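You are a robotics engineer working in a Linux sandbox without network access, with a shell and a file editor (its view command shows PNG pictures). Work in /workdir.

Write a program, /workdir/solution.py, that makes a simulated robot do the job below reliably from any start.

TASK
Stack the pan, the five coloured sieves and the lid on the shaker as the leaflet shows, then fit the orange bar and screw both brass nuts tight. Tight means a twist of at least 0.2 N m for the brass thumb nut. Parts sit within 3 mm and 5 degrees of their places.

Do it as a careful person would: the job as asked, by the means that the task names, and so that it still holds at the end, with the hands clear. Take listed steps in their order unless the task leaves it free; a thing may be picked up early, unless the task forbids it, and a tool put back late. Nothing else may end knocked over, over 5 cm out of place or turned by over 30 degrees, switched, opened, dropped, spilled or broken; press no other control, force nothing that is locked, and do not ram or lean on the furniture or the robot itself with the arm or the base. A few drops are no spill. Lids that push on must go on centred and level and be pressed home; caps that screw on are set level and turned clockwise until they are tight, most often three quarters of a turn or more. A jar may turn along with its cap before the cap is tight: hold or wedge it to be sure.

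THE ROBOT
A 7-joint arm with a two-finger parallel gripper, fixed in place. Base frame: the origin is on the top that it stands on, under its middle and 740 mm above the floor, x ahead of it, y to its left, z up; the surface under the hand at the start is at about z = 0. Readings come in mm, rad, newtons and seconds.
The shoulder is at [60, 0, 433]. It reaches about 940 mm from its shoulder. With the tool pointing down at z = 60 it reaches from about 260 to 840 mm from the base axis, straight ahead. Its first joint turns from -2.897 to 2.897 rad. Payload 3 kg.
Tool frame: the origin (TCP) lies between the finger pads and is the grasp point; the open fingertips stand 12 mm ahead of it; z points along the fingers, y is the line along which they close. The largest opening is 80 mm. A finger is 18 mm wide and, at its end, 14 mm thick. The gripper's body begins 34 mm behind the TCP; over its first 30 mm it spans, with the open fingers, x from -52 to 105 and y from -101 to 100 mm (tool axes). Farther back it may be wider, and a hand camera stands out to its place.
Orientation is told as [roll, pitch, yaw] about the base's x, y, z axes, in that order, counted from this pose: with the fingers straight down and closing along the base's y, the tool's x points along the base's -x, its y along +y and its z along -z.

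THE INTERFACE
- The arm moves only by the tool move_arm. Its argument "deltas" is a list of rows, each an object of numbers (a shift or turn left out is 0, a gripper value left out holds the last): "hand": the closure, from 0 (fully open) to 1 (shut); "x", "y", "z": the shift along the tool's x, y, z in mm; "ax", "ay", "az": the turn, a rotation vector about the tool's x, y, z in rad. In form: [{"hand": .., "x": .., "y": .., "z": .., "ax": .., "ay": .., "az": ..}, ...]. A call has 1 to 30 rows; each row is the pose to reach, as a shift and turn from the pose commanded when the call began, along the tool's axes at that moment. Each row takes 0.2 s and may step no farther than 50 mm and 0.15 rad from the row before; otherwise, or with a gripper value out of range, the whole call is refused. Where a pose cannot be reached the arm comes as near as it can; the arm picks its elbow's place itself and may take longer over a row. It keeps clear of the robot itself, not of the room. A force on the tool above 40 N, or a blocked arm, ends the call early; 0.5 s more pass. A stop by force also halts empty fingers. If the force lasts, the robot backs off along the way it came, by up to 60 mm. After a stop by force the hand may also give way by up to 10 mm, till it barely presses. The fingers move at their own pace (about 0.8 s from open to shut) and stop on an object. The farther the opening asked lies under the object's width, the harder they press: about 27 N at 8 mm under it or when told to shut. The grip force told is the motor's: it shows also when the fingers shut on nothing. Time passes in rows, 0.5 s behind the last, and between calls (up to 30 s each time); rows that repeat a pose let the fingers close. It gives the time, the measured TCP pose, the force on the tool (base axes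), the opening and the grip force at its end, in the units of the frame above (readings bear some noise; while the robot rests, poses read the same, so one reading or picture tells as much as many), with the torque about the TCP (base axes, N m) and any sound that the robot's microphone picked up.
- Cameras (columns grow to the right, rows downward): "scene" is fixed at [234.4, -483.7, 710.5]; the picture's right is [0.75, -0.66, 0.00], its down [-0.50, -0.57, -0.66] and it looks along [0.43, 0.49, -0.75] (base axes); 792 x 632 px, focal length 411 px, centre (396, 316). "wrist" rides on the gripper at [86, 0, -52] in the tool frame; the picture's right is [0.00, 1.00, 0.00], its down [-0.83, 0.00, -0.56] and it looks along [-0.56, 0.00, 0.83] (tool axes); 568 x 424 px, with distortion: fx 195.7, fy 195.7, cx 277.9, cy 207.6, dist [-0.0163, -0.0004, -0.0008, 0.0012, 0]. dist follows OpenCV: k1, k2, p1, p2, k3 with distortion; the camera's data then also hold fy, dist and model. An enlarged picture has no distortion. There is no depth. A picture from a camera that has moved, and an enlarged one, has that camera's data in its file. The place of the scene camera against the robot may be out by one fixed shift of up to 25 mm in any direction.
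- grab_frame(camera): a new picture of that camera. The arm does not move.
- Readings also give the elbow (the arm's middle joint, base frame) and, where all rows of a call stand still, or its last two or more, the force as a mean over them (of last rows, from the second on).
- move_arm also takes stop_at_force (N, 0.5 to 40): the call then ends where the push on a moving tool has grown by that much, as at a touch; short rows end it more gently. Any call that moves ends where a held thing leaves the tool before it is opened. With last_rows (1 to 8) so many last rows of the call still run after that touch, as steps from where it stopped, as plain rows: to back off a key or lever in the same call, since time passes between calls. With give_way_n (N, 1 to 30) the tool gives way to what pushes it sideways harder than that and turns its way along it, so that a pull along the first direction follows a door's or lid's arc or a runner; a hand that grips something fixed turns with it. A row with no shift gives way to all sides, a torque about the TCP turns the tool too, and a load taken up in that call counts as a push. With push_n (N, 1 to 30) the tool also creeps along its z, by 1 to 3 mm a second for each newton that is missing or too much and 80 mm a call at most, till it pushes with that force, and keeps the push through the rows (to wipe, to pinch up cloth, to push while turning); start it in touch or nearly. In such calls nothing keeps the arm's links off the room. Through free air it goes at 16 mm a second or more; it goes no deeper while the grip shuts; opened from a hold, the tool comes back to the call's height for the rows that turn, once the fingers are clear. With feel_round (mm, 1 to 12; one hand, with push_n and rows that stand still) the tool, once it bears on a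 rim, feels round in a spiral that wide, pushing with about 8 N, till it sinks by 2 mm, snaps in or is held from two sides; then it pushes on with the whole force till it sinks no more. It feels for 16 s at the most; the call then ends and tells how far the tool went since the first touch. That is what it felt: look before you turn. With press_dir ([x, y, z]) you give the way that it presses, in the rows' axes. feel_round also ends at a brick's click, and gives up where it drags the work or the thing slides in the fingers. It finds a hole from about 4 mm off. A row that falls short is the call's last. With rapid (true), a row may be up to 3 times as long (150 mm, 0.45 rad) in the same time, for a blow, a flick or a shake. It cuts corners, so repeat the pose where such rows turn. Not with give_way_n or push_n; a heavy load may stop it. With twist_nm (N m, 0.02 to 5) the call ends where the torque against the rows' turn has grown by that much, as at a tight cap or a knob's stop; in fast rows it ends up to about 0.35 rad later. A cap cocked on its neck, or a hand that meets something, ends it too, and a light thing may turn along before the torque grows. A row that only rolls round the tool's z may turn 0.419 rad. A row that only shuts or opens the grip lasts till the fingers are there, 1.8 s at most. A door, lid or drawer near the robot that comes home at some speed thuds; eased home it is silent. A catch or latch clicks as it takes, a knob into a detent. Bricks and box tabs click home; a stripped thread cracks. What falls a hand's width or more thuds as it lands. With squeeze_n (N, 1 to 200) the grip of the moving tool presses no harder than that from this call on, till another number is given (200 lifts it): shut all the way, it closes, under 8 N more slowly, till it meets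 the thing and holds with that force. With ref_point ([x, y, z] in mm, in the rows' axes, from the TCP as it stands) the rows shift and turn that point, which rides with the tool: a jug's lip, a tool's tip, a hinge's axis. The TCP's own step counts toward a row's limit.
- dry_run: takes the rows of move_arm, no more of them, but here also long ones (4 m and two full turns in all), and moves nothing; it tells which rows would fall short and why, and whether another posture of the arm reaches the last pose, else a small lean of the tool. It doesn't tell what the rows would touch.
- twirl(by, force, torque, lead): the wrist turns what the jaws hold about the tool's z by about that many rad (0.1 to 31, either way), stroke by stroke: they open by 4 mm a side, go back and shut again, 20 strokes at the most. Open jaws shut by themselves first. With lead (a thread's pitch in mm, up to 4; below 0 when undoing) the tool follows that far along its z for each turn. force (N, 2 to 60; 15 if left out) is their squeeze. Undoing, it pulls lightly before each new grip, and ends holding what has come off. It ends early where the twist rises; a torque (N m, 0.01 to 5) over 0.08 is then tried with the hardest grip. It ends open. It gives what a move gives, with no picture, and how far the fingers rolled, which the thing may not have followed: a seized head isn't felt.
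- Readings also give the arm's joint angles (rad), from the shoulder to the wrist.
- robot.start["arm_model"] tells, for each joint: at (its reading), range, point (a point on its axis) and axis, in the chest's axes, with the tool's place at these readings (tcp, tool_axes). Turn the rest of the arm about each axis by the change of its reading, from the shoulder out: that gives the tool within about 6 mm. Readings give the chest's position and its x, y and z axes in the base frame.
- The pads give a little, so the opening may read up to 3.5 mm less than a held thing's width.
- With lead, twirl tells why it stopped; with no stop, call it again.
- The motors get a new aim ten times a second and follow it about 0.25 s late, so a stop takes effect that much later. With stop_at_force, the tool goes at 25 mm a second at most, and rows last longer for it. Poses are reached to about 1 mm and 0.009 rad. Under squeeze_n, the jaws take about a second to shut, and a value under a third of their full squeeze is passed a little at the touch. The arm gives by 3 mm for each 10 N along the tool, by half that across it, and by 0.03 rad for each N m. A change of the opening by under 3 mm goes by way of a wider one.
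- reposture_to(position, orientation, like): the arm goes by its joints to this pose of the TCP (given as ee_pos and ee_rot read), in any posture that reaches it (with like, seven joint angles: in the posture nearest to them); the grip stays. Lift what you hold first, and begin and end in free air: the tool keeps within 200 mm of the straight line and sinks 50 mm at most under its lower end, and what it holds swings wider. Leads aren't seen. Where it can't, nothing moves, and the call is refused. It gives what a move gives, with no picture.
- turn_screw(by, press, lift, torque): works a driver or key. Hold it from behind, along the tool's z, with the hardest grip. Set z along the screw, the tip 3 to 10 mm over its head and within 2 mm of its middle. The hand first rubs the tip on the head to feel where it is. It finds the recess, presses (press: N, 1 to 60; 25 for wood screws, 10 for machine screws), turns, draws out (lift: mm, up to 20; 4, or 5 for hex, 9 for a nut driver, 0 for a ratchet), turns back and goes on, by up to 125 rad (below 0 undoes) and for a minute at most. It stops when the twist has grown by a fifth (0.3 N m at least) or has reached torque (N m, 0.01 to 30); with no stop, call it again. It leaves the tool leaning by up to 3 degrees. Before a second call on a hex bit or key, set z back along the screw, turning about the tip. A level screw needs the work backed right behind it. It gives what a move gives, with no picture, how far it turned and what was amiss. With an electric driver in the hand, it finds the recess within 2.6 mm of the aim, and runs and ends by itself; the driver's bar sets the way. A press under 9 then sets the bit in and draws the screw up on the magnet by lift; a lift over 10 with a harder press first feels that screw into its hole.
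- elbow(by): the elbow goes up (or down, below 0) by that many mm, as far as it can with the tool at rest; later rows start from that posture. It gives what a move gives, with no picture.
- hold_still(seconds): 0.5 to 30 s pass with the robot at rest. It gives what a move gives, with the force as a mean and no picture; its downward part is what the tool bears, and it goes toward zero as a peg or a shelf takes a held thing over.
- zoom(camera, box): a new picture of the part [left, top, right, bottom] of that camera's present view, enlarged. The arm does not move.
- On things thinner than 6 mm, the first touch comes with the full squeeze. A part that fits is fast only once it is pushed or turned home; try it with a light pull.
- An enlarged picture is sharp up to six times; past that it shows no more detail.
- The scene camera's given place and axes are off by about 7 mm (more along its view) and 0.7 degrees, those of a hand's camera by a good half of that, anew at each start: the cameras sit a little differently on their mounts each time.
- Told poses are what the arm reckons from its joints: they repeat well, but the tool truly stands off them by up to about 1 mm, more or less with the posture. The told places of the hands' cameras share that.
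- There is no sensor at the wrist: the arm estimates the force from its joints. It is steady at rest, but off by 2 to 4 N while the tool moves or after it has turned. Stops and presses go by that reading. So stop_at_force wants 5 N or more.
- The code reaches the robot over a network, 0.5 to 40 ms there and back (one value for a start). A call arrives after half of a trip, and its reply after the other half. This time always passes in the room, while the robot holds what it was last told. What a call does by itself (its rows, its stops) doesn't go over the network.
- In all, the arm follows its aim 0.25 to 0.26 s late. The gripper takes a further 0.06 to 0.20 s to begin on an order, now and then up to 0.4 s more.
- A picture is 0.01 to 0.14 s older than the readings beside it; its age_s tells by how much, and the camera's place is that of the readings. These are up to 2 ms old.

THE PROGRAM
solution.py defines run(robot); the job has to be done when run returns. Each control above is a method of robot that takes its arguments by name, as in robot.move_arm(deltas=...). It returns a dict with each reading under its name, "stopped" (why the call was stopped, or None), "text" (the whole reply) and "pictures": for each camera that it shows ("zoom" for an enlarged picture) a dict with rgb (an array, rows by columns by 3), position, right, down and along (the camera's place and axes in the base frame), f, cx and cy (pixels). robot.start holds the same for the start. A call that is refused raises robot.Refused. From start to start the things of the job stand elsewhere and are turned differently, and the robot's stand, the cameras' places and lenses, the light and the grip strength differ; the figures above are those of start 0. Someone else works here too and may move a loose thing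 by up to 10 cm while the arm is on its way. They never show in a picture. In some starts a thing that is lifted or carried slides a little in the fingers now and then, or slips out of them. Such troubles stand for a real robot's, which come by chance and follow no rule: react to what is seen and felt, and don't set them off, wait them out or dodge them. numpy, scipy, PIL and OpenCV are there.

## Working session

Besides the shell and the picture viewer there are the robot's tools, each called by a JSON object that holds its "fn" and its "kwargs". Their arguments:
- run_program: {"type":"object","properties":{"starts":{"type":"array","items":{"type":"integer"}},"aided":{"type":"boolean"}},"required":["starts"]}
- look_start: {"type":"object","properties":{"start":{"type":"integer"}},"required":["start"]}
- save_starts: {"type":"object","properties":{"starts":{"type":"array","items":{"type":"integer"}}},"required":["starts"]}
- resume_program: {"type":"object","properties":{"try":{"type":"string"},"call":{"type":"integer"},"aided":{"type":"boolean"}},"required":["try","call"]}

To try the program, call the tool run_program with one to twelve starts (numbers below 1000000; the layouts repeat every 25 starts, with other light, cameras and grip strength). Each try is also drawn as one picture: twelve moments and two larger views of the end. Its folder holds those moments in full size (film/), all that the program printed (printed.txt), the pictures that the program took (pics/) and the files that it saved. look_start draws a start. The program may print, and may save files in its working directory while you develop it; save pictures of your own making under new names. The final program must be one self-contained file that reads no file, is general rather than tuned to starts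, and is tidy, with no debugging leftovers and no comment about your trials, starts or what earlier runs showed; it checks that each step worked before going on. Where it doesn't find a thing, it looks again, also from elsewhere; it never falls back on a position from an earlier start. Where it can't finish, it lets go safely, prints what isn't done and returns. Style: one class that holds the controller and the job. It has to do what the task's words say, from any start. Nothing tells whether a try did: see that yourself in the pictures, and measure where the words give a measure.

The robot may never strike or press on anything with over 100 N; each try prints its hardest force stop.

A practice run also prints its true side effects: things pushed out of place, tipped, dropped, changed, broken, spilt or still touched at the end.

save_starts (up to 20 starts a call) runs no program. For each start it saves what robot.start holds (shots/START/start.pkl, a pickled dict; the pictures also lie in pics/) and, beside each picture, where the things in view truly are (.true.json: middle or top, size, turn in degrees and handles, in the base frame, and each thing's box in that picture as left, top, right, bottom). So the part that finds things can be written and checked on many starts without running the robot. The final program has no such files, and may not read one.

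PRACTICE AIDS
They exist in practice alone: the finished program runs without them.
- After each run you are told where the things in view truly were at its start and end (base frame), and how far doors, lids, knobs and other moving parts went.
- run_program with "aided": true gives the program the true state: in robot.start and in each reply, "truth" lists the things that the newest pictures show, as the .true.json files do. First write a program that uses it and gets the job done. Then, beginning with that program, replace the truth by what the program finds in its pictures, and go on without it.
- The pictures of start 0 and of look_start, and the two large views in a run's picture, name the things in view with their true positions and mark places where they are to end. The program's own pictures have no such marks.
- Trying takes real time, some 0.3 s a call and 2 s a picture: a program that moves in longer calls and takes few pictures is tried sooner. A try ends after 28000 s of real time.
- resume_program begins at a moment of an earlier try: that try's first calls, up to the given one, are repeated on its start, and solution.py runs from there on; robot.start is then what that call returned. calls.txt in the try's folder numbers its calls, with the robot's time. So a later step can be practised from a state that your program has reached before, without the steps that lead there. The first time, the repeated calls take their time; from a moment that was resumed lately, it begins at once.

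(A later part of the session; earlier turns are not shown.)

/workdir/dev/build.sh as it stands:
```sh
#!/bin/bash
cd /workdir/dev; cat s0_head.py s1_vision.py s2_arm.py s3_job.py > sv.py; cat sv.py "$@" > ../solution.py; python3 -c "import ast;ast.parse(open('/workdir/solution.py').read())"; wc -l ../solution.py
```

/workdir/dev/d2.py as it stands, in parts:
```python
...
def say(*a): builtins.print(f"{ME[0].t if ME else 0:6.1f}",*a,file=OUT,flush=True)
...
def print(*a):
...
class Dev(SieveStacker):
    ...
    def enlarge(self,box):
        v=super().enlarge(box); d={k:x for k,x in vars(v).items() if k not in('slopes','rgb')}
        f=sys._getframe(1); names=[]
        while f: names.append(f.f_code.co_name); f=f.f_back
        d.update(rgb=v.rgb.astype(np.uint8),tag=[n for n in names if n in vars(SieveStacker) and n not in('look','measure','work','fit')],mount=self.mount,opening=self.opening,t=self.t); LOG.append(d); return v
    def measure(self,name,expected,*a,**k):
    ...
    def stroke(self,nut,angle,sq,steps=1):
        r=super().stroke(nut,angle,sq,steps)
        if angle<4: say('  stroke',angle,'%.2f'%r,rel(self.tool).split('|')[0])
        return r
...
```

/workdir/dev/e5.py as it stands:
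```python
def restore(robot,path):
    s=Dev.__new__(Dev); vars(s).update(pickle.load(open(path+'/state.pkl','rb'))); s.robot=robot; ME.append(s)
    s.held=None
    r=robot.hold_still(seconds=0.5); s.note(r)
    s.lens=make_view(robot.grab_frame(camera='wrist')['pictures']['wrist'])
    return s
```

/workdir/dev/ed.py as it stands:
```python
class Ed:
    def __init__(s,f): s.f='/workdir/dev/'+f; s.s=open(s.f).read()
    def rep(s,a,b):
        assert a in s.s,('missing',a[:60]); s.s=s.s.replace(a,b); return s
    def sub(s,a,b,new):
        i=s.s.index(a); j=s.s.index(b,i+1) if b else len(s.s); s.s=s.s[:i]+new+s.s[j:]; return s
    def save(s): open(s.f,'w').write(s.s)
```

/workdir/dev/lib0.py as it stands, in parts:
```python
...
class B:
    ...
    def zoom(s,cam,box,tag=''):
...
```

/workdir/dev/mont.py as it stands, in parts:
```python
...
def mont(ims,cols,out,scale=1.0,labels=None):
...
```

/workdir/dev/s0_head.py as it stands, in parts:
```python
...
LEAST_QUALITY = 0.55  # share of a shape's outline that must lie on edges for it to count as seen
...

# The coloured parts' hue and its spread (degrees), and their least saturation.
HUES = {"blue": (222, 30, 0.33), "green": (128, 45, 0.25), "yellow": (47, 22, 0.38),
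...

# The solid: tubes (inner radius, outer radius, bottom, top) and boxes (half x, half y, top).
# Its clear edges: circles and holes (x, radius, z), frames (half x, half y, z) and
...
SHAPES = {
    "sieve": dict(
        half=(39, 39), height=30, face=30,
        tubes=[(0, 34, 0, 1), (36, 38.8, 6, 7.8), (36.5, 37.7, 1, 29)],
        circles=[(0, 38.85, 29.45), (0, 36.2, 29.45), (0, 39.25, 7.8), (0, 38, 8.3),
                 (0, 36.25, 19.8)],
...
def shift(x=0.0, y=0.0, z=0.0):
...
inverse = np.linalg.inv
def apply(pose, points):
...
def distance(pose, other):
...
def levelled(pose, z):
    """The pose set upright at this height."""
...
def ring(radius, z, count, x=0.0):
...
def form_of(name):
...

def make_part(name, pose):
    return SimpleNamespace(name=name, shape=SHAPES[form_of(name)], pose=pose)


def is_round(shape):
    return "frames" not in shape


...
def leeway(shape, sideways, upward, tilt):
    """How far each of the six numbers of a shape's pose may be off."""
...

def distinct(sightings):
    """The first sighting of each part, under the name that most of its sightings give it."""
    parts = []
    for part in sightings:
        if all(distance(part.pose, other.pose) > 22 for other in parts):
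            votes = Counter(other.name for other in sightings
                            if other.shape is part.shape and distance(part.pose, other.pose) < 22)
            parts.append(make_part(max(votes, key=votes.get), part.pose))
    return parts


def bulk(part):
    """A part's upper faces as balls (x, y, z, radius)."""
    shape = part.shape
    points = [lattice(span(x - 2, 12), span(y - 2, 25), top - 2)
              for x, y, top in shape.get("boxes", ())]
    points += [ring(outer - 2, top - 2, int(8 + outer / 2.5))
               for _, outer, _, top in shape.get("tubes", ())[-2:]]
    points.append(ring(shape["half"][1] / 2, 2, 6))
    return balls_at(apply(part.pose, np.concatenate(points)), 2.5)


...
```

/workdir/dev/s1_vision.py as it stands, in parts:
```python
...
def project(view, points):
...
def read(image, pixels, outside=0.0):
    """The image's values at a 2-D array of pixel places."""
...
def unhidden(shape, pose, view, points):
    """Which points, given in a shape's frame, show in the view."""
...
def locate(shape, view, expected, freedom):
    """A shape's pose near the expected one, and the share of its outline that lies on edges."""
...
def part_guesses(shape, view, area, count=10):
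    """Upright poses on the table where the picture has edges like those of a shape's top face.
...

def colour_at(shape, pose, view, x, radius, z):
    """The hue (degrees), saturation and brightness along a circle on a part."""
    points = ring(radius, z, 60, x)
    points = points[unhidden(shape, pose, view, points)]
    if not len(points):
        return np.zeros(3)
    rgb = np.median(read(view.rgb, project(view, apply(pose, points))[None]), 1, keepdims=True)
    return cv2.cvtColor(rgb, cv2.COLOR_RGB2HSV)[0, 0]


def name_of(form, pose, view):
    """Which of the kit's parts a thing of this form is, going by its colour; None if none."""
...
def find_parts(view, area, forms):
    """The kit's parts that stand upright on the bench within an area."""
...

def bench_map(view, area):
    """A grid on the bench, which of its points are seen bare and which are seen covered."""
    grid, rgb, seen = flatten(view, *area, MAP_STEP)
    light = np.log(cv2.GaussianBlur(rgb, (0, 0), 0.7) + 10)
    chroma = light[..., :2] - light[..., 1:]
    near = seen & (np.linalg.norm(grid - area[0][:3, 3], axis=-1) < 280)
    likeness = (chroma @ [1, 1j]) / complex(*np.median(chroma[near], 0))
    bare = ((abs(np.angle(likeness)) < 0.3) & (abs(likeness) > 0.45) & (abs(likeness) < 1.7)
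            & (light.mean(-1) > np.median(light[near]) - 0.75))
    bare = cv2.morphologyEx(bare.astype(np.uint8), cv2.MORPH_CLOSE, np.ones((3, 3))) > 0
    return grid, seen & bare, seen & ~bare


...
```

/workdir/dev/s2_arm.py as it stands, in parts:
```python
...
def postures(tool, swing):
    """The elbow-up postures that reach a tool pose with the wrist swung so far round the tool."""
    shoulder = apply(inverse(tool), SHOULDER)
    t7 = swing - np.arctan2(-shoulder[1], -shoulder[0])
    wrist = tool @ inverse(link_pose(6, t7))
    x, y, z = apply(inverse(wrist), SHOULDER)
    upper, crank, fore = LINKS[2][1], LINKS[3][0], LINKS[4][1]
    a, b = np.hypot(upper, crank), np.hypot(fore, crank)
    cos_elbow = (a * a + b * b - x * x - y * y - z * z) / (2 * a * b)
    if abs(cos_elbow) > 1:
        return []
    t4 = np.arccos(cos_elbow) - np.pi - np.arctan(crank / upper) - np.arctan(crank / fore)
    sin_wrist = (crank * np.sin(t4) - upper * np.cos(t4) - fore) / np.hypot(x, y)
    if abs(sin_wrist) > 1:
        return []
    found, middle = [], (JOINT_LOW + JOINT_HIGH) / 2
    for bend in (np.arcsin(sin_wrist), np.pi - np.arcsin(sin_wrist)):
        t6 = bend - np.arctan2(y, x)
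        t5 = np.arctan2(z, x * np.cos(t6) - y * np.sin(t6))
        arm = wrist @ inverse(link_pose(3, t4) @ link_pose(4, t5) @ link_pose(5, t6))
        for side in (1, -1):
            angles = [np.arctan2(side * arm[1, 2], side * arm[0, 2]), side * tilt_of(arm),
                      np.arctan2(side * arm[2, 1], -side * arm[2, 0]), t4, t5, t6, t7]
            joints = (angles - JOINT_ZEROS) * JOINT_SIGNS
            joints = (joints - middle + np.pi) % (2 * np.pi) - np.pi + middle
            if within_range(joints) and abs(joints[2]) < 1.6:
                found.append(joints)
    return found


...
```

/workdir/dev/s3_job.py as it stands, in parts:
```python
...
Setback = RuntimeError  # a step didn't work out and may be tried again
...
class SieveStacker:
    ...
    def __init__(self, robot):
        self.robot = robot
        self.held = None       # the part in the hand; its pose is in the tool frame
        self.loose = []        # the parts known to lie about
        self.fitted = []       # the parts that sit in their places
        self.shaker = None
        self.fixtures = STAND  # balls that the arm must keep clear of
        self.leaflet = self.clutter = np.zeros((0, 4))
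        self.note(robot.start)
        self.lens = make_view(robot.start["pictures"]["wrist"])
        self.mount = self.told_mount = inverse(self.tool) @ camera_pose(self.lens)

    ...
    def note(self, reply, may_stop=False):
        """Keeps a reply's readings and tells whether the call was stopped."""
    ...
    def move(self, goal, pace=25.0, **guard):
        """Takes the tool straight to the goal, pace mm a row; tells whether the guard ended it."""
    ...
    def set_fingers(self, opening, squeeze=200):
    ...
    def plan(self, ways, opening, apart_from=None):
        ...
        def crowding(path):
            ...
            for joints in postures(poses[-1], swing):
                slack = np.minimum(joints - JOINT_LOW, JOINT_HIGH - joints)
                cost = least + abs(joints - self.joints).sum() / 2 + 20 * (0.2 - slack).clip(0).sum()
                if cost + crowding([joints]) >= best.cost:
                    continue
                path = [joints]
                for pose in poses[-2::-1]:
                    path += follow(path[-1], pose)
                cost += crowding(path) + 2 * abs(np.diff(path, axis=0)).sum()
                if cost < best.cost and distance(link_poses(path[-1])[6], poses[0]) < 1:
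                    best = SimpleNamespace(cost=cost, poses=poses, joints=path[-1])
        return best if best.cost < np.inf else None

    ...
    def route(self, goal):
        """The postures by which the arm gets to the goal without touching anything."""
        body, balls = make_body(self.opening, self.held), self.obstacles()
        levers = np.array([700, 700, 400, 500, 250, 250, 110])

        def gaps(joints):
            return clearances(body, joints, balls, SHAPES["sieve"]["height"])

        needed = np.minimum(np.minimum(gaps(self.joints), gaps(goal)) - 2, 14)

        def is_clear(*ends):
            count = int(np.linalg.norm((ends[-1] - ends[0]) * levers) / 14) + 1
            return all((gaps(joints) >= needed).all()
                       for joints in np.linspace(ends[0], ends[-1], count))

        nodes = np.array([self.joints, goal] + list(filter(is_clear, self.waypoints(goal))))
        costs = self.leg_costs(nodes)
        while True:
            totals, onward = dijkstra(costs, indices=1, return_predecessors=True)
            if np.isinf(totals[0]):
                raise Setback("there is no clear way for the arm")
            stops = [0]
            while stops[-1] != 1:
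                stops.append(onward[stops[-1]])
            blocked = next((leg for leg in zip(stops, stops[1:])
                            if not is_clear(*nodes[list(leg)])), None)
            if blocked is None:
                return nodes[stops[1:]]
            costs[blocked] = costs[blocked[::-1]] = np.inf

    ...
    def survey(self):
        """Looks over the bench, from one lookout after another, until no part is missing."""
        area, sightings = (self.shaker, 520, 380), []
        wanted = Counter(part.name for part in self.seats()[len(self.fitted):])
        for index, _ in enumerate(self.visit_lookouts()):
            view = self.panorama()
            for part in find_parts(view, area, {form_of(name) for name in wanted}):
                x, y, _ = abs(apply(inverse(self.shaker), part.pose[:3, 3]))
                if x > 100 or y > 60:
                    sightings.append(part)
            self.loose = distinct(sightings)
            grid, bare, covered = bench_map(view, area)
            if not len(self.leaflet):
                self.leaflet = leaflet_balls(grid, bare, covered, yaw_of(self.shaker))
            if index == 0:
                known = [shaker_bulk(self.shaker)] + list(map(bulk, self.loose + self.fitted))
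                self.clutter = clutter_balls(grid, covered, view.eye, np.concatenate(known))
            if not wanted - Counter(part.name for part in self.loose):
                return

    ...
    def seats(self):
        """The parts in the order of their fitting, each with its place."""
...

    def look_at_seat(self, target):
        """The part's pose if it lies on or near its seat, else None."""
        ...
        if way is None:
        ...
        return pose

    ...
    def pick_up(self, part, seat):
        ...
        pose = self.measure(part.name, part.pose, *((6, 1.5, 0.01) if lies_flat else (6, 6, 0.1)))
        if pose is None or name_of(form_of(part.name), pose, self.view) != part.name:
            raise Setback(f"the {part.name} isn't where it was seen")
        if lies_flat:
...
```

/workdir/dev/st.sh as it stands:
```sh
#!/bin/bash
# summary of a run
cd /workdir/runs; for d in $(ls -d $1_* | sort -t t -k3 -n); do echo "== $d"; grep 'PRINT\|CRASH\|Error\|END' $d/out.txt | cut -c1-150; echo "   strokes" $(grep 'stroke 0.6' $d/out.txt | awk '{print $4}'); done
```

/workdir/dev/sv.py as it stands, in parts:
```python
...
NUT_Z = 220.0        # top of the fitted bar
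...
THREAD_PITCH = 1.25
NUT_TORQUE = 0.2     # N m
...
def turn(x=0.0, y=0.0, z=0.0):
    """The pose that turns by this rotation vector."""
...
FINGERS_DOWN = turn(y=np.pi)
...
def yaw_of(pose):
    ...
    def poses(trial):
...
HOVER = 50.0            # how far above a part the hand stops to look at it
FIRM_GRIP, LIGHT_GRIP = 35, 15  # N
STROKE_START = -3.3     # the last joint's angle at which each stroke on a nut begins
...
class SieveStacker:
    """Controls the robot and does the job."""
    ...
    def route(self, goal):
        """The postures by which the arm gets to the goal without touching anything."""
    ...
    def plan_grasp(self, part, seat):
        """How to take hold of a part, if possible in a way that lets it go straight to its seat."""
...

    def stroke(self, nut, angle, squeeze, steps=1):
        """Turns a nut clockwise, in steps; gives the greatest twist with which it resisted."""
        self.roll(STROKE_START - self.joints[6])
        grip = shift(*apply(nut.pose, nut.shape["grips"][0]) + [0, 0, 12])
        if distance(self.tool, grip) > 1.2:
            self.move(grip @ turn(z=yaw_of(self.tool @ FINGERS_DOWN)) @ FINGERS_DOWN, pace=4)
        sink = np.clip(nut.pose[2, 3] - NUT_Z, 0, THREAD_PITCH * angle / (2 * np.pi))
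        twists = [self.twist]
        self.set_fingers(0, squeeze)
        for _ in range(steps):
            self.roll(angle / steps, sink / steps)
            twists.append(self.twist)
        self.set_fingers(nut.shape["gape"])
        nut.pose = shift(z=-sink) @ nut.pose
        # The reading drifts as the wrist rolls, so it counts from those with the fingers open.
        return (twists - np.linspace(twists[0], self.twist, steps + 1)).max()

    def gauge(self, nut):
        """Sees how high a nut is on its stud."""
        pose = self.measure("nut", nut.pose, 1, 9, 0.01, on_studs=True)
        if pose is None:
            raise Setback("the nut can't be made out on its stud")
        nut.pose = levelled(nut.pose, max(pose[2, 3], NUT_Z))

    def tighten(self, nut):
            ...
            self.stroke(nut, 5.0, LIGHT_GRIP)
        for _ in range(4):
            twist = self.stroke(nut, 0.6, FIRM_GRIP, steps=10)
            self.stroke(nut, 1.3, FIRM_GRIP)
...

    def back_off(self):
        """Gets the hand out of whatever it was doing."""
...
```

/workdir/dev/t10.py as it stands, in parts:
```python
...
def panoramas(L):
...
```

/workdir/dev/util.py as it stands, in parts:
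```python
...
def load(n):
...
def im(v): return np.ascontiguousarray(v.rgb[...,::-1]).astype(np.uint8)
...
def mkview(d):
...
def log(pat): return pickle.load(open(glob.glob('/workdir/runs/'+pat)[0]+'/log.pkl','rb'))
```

```bash
cd /workdir/runs; for s in 8 17 19; do grep -A3 'FIT blue' 024_start$s/out.txt | head -4 | cut -c1-240; done; grep -A14 'FIT blue' 024_start4/out.txt | head -24 | cut -c1-240;  grep -A6 'FIT bar' 024_start4/out.txt | cut -c1-240; grep survey 024_start2/out.txt | cut -c1-400
```

```text
  63.6 FIT blue
  63.6  plan plan_grasp 9.4s ('43.7', '(-283.4,-35.9,79.1|z -0.296,0.000,-1.0|x 180)', '(-283.4,-35.9,29.1|z -0.296,0.000,-1.0|x 180)', '[ 1.97  1.55 -0.95  2.99  2.11  1.75 -0.27]')
  68.5 PRINT there is no clear way for the arm
  71.2 FIT blue
 103.9 FIT blue
 103.9  plan plan_grasp 13.8s ('35.6', '(-291.2,-25.6,78.2|z -0.106,0.106,-1.0|x 135)', '(-291.2,-25.6,28.2|z -0.106,0.106,-1.0|x 135)', '[ 1.92  1.52 -0.92  2.99  2.28  1.56  0.46]')
 109.0 PRINT there is no clear way for the arm
 111.6 FIT blue
  66.8 FIT blue
  66.8  plan plan_grasp 8.2s ('35.1', '(-292.2,-18.7,78.2|z -0.106,0.106,-1.0|x 135)', '(-292.2,-18.7,28.2|z -0.106,0.106,-1.0|x 135)', '[ 1.94  1.53 -0.92  2.98  2.28  1.57  0.49]')
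  72.0 PRINT there is no clear way for the arm
  74.6 FIT blue
  61.7 FIT blue
  61.7  plan plan_grasp 5.7s ('39.3', '(-293.0,-16.7,79.1|z -0.296,-0.000,-1.0|x -180)', '(-293.0,-16.7,29.1|z -0.296,-0.000,-1.0|x -180)', '[-0.56  0.5   0.63  2.98  0.99 -0.08 -0.16]')
  66.0   route 1.3s (-125.0,-130.0,110.0|z 0.000,0.000,-1.0|x 160)
  70.0   meas 16 pick_up/pick_up/persist blue q0.97 (-292.9,-55.0,-0.3|z -0.001,-0.002,1.0|x -0) d [ 0.1 -1.3 -0.3]
  75.6  plan plan_delivery 0.7s None
  75.6  plan set_down 0.1s ('13.5', '(194.5,66.2,78.8|z -0.208,-0.216,-1.0|x -135)', '(194.5,66.2,28.8|z -0.208,-0.216,-1.0|x -135)', '[-0.29  1.   -0.13  1.42 -0.    1.   -0.38]')
  75.6   route 1.5s (-250.0,130.0,200.0|z -0.000,-0.000,-1.0|x -98)
  82.9   meas 17 measure_held/set_down/persist blue q0.96 (219.9,38.4,50.0|z -0.015,0.010,1.0|x 45) d [-1.  -0.8  0.4]
  89.4 PRINT the blue needs another grip
  91.6 FIT blue
 105.4  survey 64.5s lid(244.6,-106.3,0.0) bar(-125.8,96.2,0.0) green(137.4,-155.9,0.0) nut(75.3,116.5,0.0) red(-121.4,-128.4,0.0) yellow(9.8,-146.2,0.0) blue(220.6,42.5,0.0) black(-306.8,105.9,0.0) nut(177.1,166.6,0.0) leaflet [  2. 323. 1
 105.4  plan plan_grasp 0.9s ('10.6', '(220.6,79.5,77.0|z 0.000,-0.000,-1.0|x 180)', '(220.6,79.5,27.0|z 0.000,-0.000,-1.0|x 180)', '[-0.42  0.95  0.    1.57 -0.    0.62  0.36]')
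 121.4   meas 30 pick_up/pick_up/persist blue q0.98 (220.6,40.0,-0.4|z -0.000,0.000,1.0|x 0) d [ 0.1 -2.4 -0.4]
 127.0  plan plan_delivery 1.4s ('9.0', '(-0.1,-161.6,117.1|z -0.000,0.000,-1.0|x -0)', '(-0.1,-36.6,87.1|z -0.000,0.000,-1.0|x -0)', '[-1.01  0.4   0.15  2.6  -0.39  0.15 -2.85]')
 127.0   route 0.9s (250.0,0.0,110.0|z -0.000,0.000,-1.0|x 174)
 135.2   meas 31 measure_held/persist blue q0.97 (0.9,-124.9,89.7|z -0.001,0.002,1.0|x 180) d [-0.1 -0.6 -0.7]
 137.2   meas 32 measure_held/lower_onto/persist blue q0.99 (-1.8,1.0,89.4|z -0.004,-0.001,1.0|x -180) d [ 0.1  0.1 -0. ]
 142.3    mv lower_onto [ 0.   0.1 -0.7 -2.9 -1.5  1.6] [0.2, 0.9, -1.0] 2.0
 142.3   meas 33 measure_held/lower_onto/persist blue q0.99 (0.1,-0.2,60.3|z 0.002,0.002,1.0|x 180) d [-0. -0.  0.]
 144.9   meas 34 persist blue q0.97 (0.1,0.1,59.5|z 0.002,-0.002,1.0|x -180) d [-0.1 -0.1 -0.5]
 146.7 FIT green
 146.7  plan plan_grasp 0.4s ('4.6', '(118.9,-188.0,77.0|z -0.000,0.000,-1.0|x -30)', '(118.9,-188.0,27.0|z -0.000,0.000,-1.0|x -30)', '[-0.83  0.67  0.    2.18  0.    0.29 -2.67]')
 150.2   meas 35 pick_up/pick_up/persist green q0.96 (136.9,-156.9,-0.6|z 0.002,-0.003,1.0|x 0) d [-0.5 -1.  -0.6]
 155.8  plan plan_delivery 0.8s ('2.9', '(0.3,-162.8,141.8|z -0.002,-0.004,-1.0|x -0)', '(0.3,-37.8,111.8|z -0.002,-0.004,-1.0|x -0)', '[-0.76  0.31 -0.02  2.64  0.01  0.2  -3.15]')
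 312.6 FIT bar
 312.6  plan plan_grasp 0.1s ('17.3', '(-153.1,84.4,64.5|z -0.000,-0.000,-1.0|x 24)', '(-153.1,84.4,14.5|z -0.000,-0.000,-1.0|x 24)', '[-0.03  0.54  0.    2.71  0.   -0.11 -2.81]')
 314.4   route 2.6s (0.0,0.0,320.0|z -0.000,-0.000,-1.0|x -14) (-125.0,130.0,200.0|z -0.000,0.000,-1.0|x 9)
 321.5   meas 73 pick_up/pick_up/persist bar q0.99 (-126.2,94.6,-0.6|z -0.005,-0.003,1.0|x 24) d [-1.3 -1.7 -0.6]
 324.2   NOTE move (-152.9,82.9,23.9|z 0.003,-0.001,-1.0|x 24) [-0.4, -0.7, 0.8] 35.0 stopped in row 2: the force on the tool changed by as much as was asked; the commanded pose now lies on the row's line, as far along as the tool got
 324.2 PRINT the hand met something on its way to the bar
 327.1 FIT bar
 327.1   route 0.4s (-125.0,130.0,200.0|z -0.000,0.000,-1.0|x -54)
 340.0  survey 28.3s nut(178.5,167.9,0.0) bar(-77.8,144.1,0.0) nut(74.6,115.6,0.0) leaflet [  2. 323. 132.] clutter 838
 340.0  plan plan_grasp 0.0s ('8.2', '(-77.8,144.1,64.5|z -0.000,-0.000,-1.0|x 29)', '(-77.8,144.1,14.5|z -0.000,-0.000,-1.0|x 29)', '[-0.05  0.61  0.    2.43  0.    0.1  -2.92]')
 346.9   route 0.8s (-77.8,144.1,220.0|z -0.000,-0.000,-1.0|x 29)
 350.3   meas 86 pick_up/pick_up/persist bar q1.00 (-77.9,142.0,-0.5|z -0.000,-0.001,1.0|x 29) d [-1.2 -1.8 -0.5]
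 355.8  plan plan_delivery 0.1s ('3.6', '(0.2,-125.0,270.6|z -0.002,-0.007,-1.0|x -0)', '(0.2,0.0,223.6|z -0.002,-0.007,-1.0|x -0)', '[-0.49 -0.09 -0.2   2.66 -0.05  0.58 -3.01]')
  62.6  survey 120.9s bar(-0.3,116.3,0.0) blue(-323.3,-23.0,0.0) nut(123.6,-117.2,0.0) red(-133.1,-97.3,0.0) lid(161.8,107.6,0.0) green(223.9,-27.2,0.0) pan(-304.5,208.6,0.0) pan(287.5,95.9,0.0) yellow(-165.7,126.6,0.0) nut(69.9,71.6,0.0) leaflet [  6. 307. 132.] clutter 933
 118.1  survey 114.4s bar(-0.3,116.9,0.0) blue(-323.2,-22.7,0.0) red(-133.2,-97.4,0.0) nut(123.4,-117.4,0.0) lid(161.8,107.8,0.0) green(223.8,-27.0,0.0) pan(287.5,96.1,0.0) pan(-303.7,208.3,0.0) yellow(-165.6,126.7,0.0) nut(69.9,72.0,0.0) leaflet [  6. 307. 132.] clutter 884
 316.4  survey 84.9s nut(123.6,-117.1,0.0) bar(-0.4,116.3,0.0) lid(161.5,107.5,0.0) pan(-304.4,207.9,0.0) nut(69.8,71.5,0.0) leaflet [  6. 307. 132.] clutter 885
```

```bash
cd /workdir/dev; cat > pano.py <<'E'
from t10 import *
S,L=log(sys.argv[1]); P=list(panoramas(L)); print([i for i,_ in P])
mont([im(P[int(k)][1]) for k in sys.argv[4:]],int(sys.argv[3]),'a.png',float(sys.argv[2]),sys.argv[4:])
E
python3 pano.py 024_start2 0.45 2 -4 -3 -2 -1
```

```text
[5, 11, 17, 23, 30, 36, 42, 48, 79, 85, 91, 97]
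```

View /workdir/dev/a.png

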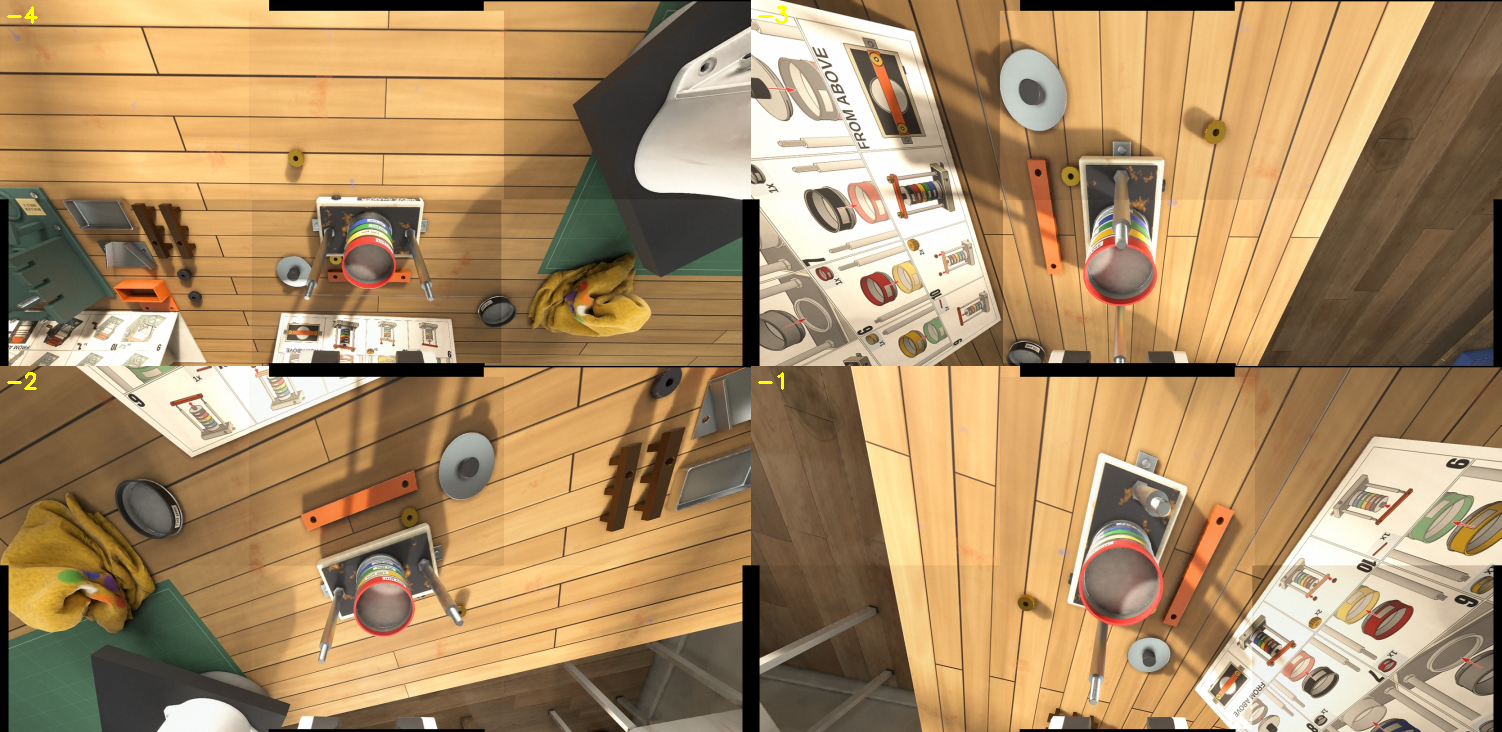

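```bash
cd /workdir/dev && cat > t11.py <<'E'
from t10 import *
import os
def rgb_at(shape,pose,view,x,r,z):
    p=ring(r,z,60,x); p=p[unhidden(shape,pose,view,p)]
    return np.median(read(view.rgb,project(view,apply(pose,p))[None]),1)[0] if len(p) else np.full(3,np.nan)
def feats(v,name,pose):
    sh=SHAPES[form_of(name)]
    return np.array([rgb_at(sh,pose,v,*c) for c in sh['paint']+[(0,18,8.5),(0,sh['half'][1]+14,0)]])
R=pickle.load(open('col2.pkl','rb')) if os.path.exists('col2.pkl') else {}
for p in sorted(sum([glob.glob('../runs/'+a) for a in sys.argv[1:]],[])):
    if p in R: continue
    S,L=pickle.load(open(p+'/log.pkl','rb')); out=[]
    for i,v in list(panoramas(L))[:4]:
        for q in find_parts(v,(S,520,380),('sieve','nut','lid','bar')): out.append(('far',q.name,i,feats(v,q.name,q.pose),apply(inverse(S),q.pose[:3,3])))
    for i,d in enumerate(L):
        if d.get('quality',0)>.55 and d['tag'][:1]==['pick_up']: out.append(('near',name_of(form_of(d['name']),d['pose'],mkview(d)),i,feats(mkview(d),d['name'],d['pose']),apply(inverse(S),d['pose'][:3,3])))
    R[p]=out
    pickle.dump(R,open('col2.pkl','wb'))
E
time timeout 560 python3 t11.py '019*' '017*' '024*'
```

```text
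real	5m32.291s
user	5m21.397s
sys	0m5.155s
```

```bash
cd /workdir/dev && cat > t12.py <<'E'
from util import *
R=pickle.load(open('col2.pkl','rb'))
col=dict(pan=(160,160,160),black=(0,0,0),blue=(255,0,0),green=(0,160,0),yellow=(0,200,220),red=(0,0,255),nut=(0,120,160),bar=(0,120,255),lid=(200,0,200))
def hsv(c): return cv2.cvtColor(np.nan_to_num(c).astype(np.float32)[None,None],cv2.COLOR_RGB2HSV)[0,0]
P=[np.full((450,450,3),255,np.uint8) for _ in range(6)]
for k in (0,1,2):
    for r in (.2,.4,.6,.8): cv2.circle(P[k],(225,225),int(r*240),(220,220,220))
for k in (3,4,5):
    for r in range(0,450,100): cv2.line(P[k],(r,0),(r,450),(220,220,220)); cv2.line(P[k],(0,450-r),(450,450-r),(220,220,220))
def dot(k,x,y,n,w): cv2.circle(P[k],(int(x),int(y)),3,col[n],-1 if w=='near' else 1)
for p,o in R.items():
    for w,n,i,f,xy in o:
        if n is None: print(p,i,'None'); continue
        if n=='pan' and xy[0]<-200: n='black'
        h=[hsv(c) for c in f]
        pol=lambda c:(225+240*c[1]*np.cos(np.radians(c[0])),225-240*c[1]*np.sin(np.radians(c[0])))
        if n in('nut','bar','lid'): dot(2,*pol(max(h[:-2],key=lambda c:c[1])),n,w); continue
        dot(0,*pol(h[0]),n,w); dot(1,*pol(h[1]),n,w)
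        if n in('pan','black'):
            dot(3,h[0][2]*1.6,450-h[1][2]*1.6,n,w)
            dot(4,h[0][2]/h[3][2]*200,450-h[1][2]/h[3][2]*200,n,w)
            dot(5,h[0][2]*1.6,450-h[2][2]*1.6,n,w)
mont(P,3,'a.png',1,['rim','wall','others','rim/wall abs','rim/wall rel bench','rim/floor abs'])
E
python3 t12.py
```

```text
(no output)
```

View /workdir/dev/a.png

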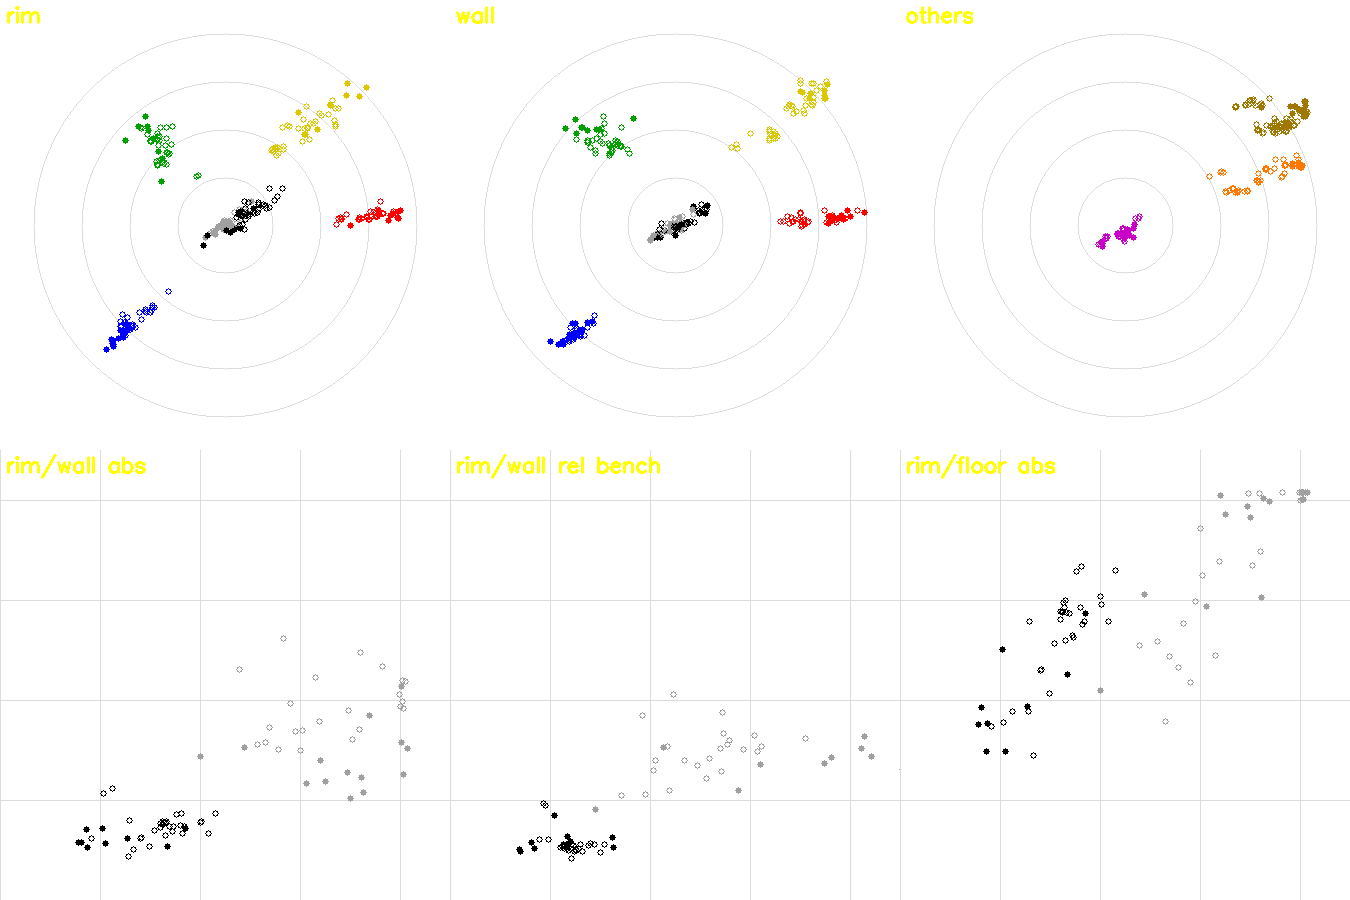

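```bash
cd /workdir/dev && cat > p2.py <<'E'
from ed import Ed
e=Ed('s0_head.py')
e.sub("# The coloured parts' hue",'# The solid:','''# Each part's usual hue (degrees), saturation and brightness.
COLOURS = {"pan": (0, 0, 140), "blue": (226, 0.54, 150), "green": (126, 0.42, 140),
           "yellow": (46, 0.6, 190), "red": (4, 0.58, 160), "black": (30, 0.04, 54),
           "lid": (0, 0, 65), "bar": (19, 0.63, 200), "nut": (37, 0.78, 160)}

''')
e.sub('def make_part(','def is_round','''def make_part(name, pose, doubt=0.0):
    return SimpleNamespace(name=name, shape=SHAPES[form_of(name)], pose=pose, doubt=doubt)


''')
e.sub('def distinct(','def bulk(','''def distinct(sightings):
    """The least doubtful sighting of each part, the surest first."""
    parts = []
    for part in sorted(sightings, key=lambda sighting: sighting.doubt):
        if all(distance(part.pose, other.pose) > 22 for other in parts):
            parts.append(part)
    return parts


''')
e.save()
e=Ed('s1_vision.py')
e.sub('def colour_at(','def bench_map','''def shade(hue, saturation, brightness):
    """A colour as a point in a space where distance tells unlikeness."""
    angle = np.radians(hue)
    return np.array([saturation * np.cos(angle), saturation * np.sin(angle),
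                     0.2 * np.log(brightness + 1)])


def identify(form, pose, view, names):
    """The named part that a thing of this form is most like in colour; None if it is like none."""
    shape, shades = SHAPES[form], []
    for x, radius, z in shape["paint"]:
        points = ring(radius, z, 60, x)
        points = apply(pose, points[unhidden(shape, pose, view, points)])
        if len(points):
            rgb = np.median(read(view.rgb, project(view, points)[None]), 1, keepdims=True)
            shades.append(shade(*cv2.cvtColor(rgb, cv2.COLOR_RGB2HSV)[0, 0]))
    if not shades:
        return None
    seen = np.mean(shades, 0)
    seen[:2] = max((each[:2] for each in shades), key=np.linalg.norm)  # glare pales a colour
    doubt, name = min((np.linalg.norm(seen - shade(*COLOURS[name])), name)
                      for name in names if form_of(name) == form)
    return make_part(name, pose, doubt) if doubt < 0.35 else None


def find_parts(view, area, names):
    """Those of the named parts that stand upright on the bench within an area."""
    found = []
    for form in sorted(set(map(form_of, names))):
        shape = SHAPES[form]
        for guess in part_guesses(shape, view, area):
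            pose, quality = locate(shape, view, guess, leeway(shape, 4, 1.5, 0.01))
            part = identify(form, pose, view, names) if quality > LEAST_QUALITY else None
            if part:
                found.append(make_part(part.name, levelled(pose, 0), part.doubt + 1 - quality))
    return found


''')
e.save()
Ed('s2_arm.py').rep('abs(joints[2]) < 1.6:','max(abs(joints[[2, 4]])) < 1.4:').save()
e=Ed('s3_job.py')
e.rep('''        wanted = Counter(part.name for part in self.seats()[len(self.fitted):])
''','''        wanted = Counter(self.unfitted())
''')
e.rep('find_parts(view, area, {form_of(name) for name in wanted})','find_parts(view, area, wanted)')
e.rep('''    def look_at_seat(''','''    def unfitted(self):
        return [part.name for part in self.seats()[len(self.fitted):]]

    def look_at_seat(''')
e.rep('''        if pose is None or name_of(form_of(part.name), pose, self.view) != part.name:
''','''        seen = pose is not None and identify(form_of(part.name), pose, self.view, self.unfitted())
        if not seen or seen.name != part.name:
''')
e.rep('''        self.shaker = None
''','''        self.shunned = []      # postures to which no way was found
        self.shaker = None
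''')
e.rep('''                raise Setback("there is no clear way''','''                self.shunned.append(goal)
                raise Setback("there is no clear way''')
e.rep('''                cost += crowding(path) + 2 * abs(np.diff(path, axis=0)).sum()
''','''                cost += crowding(path) + 2 * abs(np.diff(path, axis=0)).sum()
                cost += 40 * sum(abs(path[-1] - other).max() < 0.4 for other in self.shunned)
''')
e.save()
E
python3 p2.py; cat > e6.py <<'E'
def run(robot):
    s=restore(robot,'/workdir/runs/019_start1')
    def truth():
        r=robot.zoom(camera='wrist',box=[200,150,360,270])
        return [t['yaw'] for t in r['truth'] if 'brass' in str(t) and t['centre'][2]>100]
    def roll(by,dz=0,per=0.4,**k):
        n=int(abs(by)/per)+1
        rows=[dict(z=dz*i/n,az=by*i/n) for i in range(1,n+1)]
        try: s.note(robot.move_arm(deltas=rows,**k),may_stop=True)
        except robot.Refused as e: say('REFUSED',e)
    def stroke(by,sq,per,start=-3.3,**k):
        roll(start-s.joints[6]); s.set_fingers(0,sq); roll(by,per=per,**k); a=s.twist; s.set_fingers(37); return round(a-s.twist,2)
    for by,per,k in ((1.3,.4,{}),(1.3,.2,{}),(1.3,.44,dict(rapid=True)),(1.2,1.25,dict(rapid=True)),(2.5,.419,{})):
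        stroke(-1,200,.3,-2)
        out=[truth()]
        for i in range(7): out+=[stroke(by,19,per,**k),truth()]
        say(by,per,k,*out)
    s.move(shift(z=40)@s.tool)
E
./build.sh d2.py e5.py e6.py
```

```text
1378 ../solution.py
```

{"fn": "resume_program", "kwargs": {"try": "021_start1", "call": 285, "aided": true}}

```text
start 1: the program ran to its end; ended at 628 s after 203 calls; force stops 0; side effects: none; picture: runs/025_start1/film.png
truly, at the start (base frame, mm): sieve pan middle [745.0, 299.0, 15.0], turned 146.0 degrees; blue sieve middle [270.0, 64.0, 15.0], turned -22.0 degrees; green sieve middle [601.0, 167.0, 15.0], turned 74.0 degrees; yellow sieve middle [465.0, 68.0, 15.0], turned -18.0 degrees; red sieve middle [284.0, 285.0, 15.0], turned -4.0 degrees; black sieve middle [148.0, 306.0, 15.0], turned 172.0 degrees; sieve lid middle [618.0, 329.0, 14.0], turned 59.0 degrees; clamp bar middle [453.0, 366.0, 6.0], turned -15.0 degrees; brass thumb nut middle [742.0, 96.0, 7.0], turned 76.0 degrees; brass thumb nut middle [613.0, 78.0, 7.0], turned -135.0 degrees; sieve leaflet middle [464.0, 540.0, 133.0], turned -4.0 degrees
truly, at the end (base frame, mm): sieve pan middle [461.0, 205.0, 51.0], turned -139.0 degrees; blue sieve middle [461.0, 205.0, 75.0], turned -141.0 degrees; green sieve middle [461.0, 204.0, 99.0], turned 103.0 degrees; yellow sieve middle [460.0, 204.0, 123.0], turned -18.0 degrees; red sieve middle [461.0, 204.0, 147.0], turned -33.0 degrees; black sieve middle [461.0, 204.0, 171.0], turned 96.0 degrees; sieve lid middle [461.0, 204.0, 194.0], turned 74.0 degrees; clamp bar middle [461.0, 204.0, 214.0], turned 0.0 degrees; brass thumb nut middle [386.0, 205.0, 227.0], turned 67.0 degrees; brass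 thumb nut middle [613.0, 78.0, 7.0], turned -135.0 degrees; sieve leaflet middle [464.0, 540.0, 133.0], turned -4.0 degrees
```

```bash
cd /workdir/runs && cut -c1-250 025_start1/out.txt
```

```text
 450.1 1.3 0.4 {} [129.0] 0.01 [77.0] 0.08 [75.0] 0.13 [74.0] 0.06 [74.0] 0.05 [73.0] 0.02 [72.0] 0.04 [72.0]
 498.9 1.3 0.2 {} [128.0] 0.04 [77.0] 0.12 [75.0] 0.07 [75.0] 0.07 [74.0] 0.08 [74.0] 0.15 [74.0] 0.16 [74.0]
 543.8 1.3 0.44 {'rapid': True} [129.0] 0.07 [78.0] 0.17 [77.0] 0.02 [75.0] 0.03 [74.0] 0.11 [73.0] 0.04 [72.0] -0.08 [70.0]
 551.0 REFUSED row 1 steps farther than a row can; nothing moved
 554.8 REFUSED row 1 steps farther than a row can; nothing moved
 558.5 REFUSED row 1 steps farther than a row can; nothing moved
 562.2 REFUSED row 1 steps farther than a row can; nothing moved
 566.1 REFUSED row 1 steps farther than a row can; nothing moved
 570.4 REFUSED row 1 steps farther than a row can; nothing moved
 574.1 REFUSED row 1 steps farther than a row can; nothing moved
 575.4 1.2 1.25 {'rapid': True} [126.0] 0.0 [126.0] -0.05 [126.0] 0.02 [126.0] 0.01 [126.0] 0.03 [126.0] 0.03 [126.0] 0.0 [126.0]
 627.0 2.5 0.419 {} [-176.0] 0.11 [79.0] 0.11 [73.0] 0.13 [72.0] 0.08 [70.0] 0.08 [69.0] 0.05 [69.0] -0.06 [67.0]
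```

```bash
cd /workdir/dev && cat > p3.py <<'E'
from ed import Ed
e=Ed('s3_job.py')
e.rep('FIRM_GRIP, LIGHT_GRIP = 35, 15','FIRM_GRIP, LIGHT_GRIP = 33, 15')
e.sub('    def stroke(','    def gauge(','''    def stroke(self, nut, angle, squeeze, steps=1):
        """Turns a nut clockwise, in steps.

        Gives the greatest twist felt, and whether the nut stood so fast that its knurls prised
        the fingers apart as they slid round it.
        """
        self.roll(STROKE_START - self.joints[6])
        grip = shift(*apply(nut.pose, nut.shape["grips"][0]) + [0, 0, 12])
        if distance(self.tool, grip) > 1.2:
            self.move(grip @ turn(z=yaw_of(self.tool @ FINGERS_DOWN)) @ FINGERS_DOWN, pace=4)
        sink = np.clip(nut.pose[2, 3] - NUT_Z, 0, THREAD_PITCH * angle / (2 * np.pi))
        twists, openings = [self.twist], []
        self.set_fingers(0, squeeze)
        for _ in range(steps):
            self.roll(angle / steps, sink / steps)
            twists.append(self.twist)
            openings.append(self.opening)
        self.set_fingers(nut.shape["gape"])
        nut.pose = shift(z=-sink) @ nut.pose
        # The reading drifts as the wrist rolls, so it counts from those with the fingers open.
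        twist = (twists - np.linspace(twists[0], self.twist, steps + 1)).max()
        return twist, (openings - np.minimum.accumulate(openings)).max() > 0.4

''')
e.sub('''        for _ in range(4):
            twist = self.stroke''','    def back_off','''        rounds_fast = 0
        for _ in range(6):
            for _ in range(2):
                self.stroke(nut, 2.5, FIRM_GRIP)  # brisk strokes knock it tighter than slow ones
            twist, stood_fast = self.stroke(nut, 0.9, FIRM_GRIP, steps=12)
            rounds_fast += stood_fast
            is_tight = stood_fast and (twist > 1.5 * NUT_TORQUE or rounds_fast == 4)
            if is_tight:
                break
        self.move(shift(z=35) @ self.tool)
        self.gauge(nut)
        if not is_tight or nut.pose[2, 3] > NUT_Z + 1.2:
            raise Setback("the nut isn't tight yet")

''')
e.save()
Ed('d2.py').rep("if angle<4: say('  stroke',angle,'%.2f'%r,","if steps>1: say('  stroke',angle,'%.2f%s'%(r[0],'+' if r[1] else '-'),").rep("n not in('look','measure','work','fit')]","n not in('look','measure','work','fit','persist')]").save()
E
python3 p3.py; sed -i 's/stroke 0.6/  stroke /; s/|CRASH\\|Error/|CRASH/' st.sh; ./build.sh d2.py; cat > t13.py <<'E'
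# offline planning check on a saved state
from sv import *
from util import *
import time
def restore(pat):
    s=SieveStacker.__new__(SieveStacker); s.shunned=[]; vars(s).update(pickle.load(open(glob.glob('../runs/'+pat)[0]+'/state.pkl','rb'))); s.shunned=[]; return s
if __name__=='__main__':
  for pat,xy in (('024_start8',(218,-33)),('024_start17',(244,-29)),('024_start19',(248,-24)),('024_start8',(224,-12)),('024_start8',(205,0))):
    s=restore(pat); p=make_part('blue',shift(*xy)); s.loose=[p]; t=time.time()
    w=s.plan_grasp(p,s.seats()[1].pose)
    print(pat,'%.1f'%(time.time()-t),w and (round(w.cost,1),w.poses[-1][:3,3],w.poses[-1][:3,2],w.joints))
    try: print(len(s.route(w.joints)))
    except Exception as e: print(e)
E
python3 t13.py
```

```text
1363 ../solution.py
024_start8 3.4 (np.float64(45.3), array([236.5 , -65.04,  29.12]), array([-0.26, -0.15, -0.96]), array([ 0.21,  0.49, -0.02,  2.98,  1.03, -0.1 ,  1.79]))
2
024_start17 2.8 (np.float64(37.1), array([270.16,  -2.84,  29.12]), array([-0.21,  0.21, -0.96]), array([-0.53,  0.44,  0.49,  2.98,  0.67, -0.01,  0.05]))
2
024_start19 2.3 (np.float64(35.7), array([257.58, -59.74,  28.21]), array([-0.14, -0.04, -0.99]), array([-0.42,  0.52,  0.42,  2.98,  0.96, -0.3 , -1.22]))
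2
024_start8 1.7 (np.float64(40.1), array([250.16,  14.16,  29.12]), array([-0.21,  0.21, -0.96]), array([-0.57,  0.5 ,  0.64,  2.98,  1.  , -0.08, -0.16]))
2
024_start8 2.1 (np.float64(49.1), array([231.16,  26.16,  29.72]), array([-0.31,  0.31, -0.9 ]), array([-0.45,  0.44,  0.5 ,  2.98,  0.97,  0.15, -0.16]))
2
```

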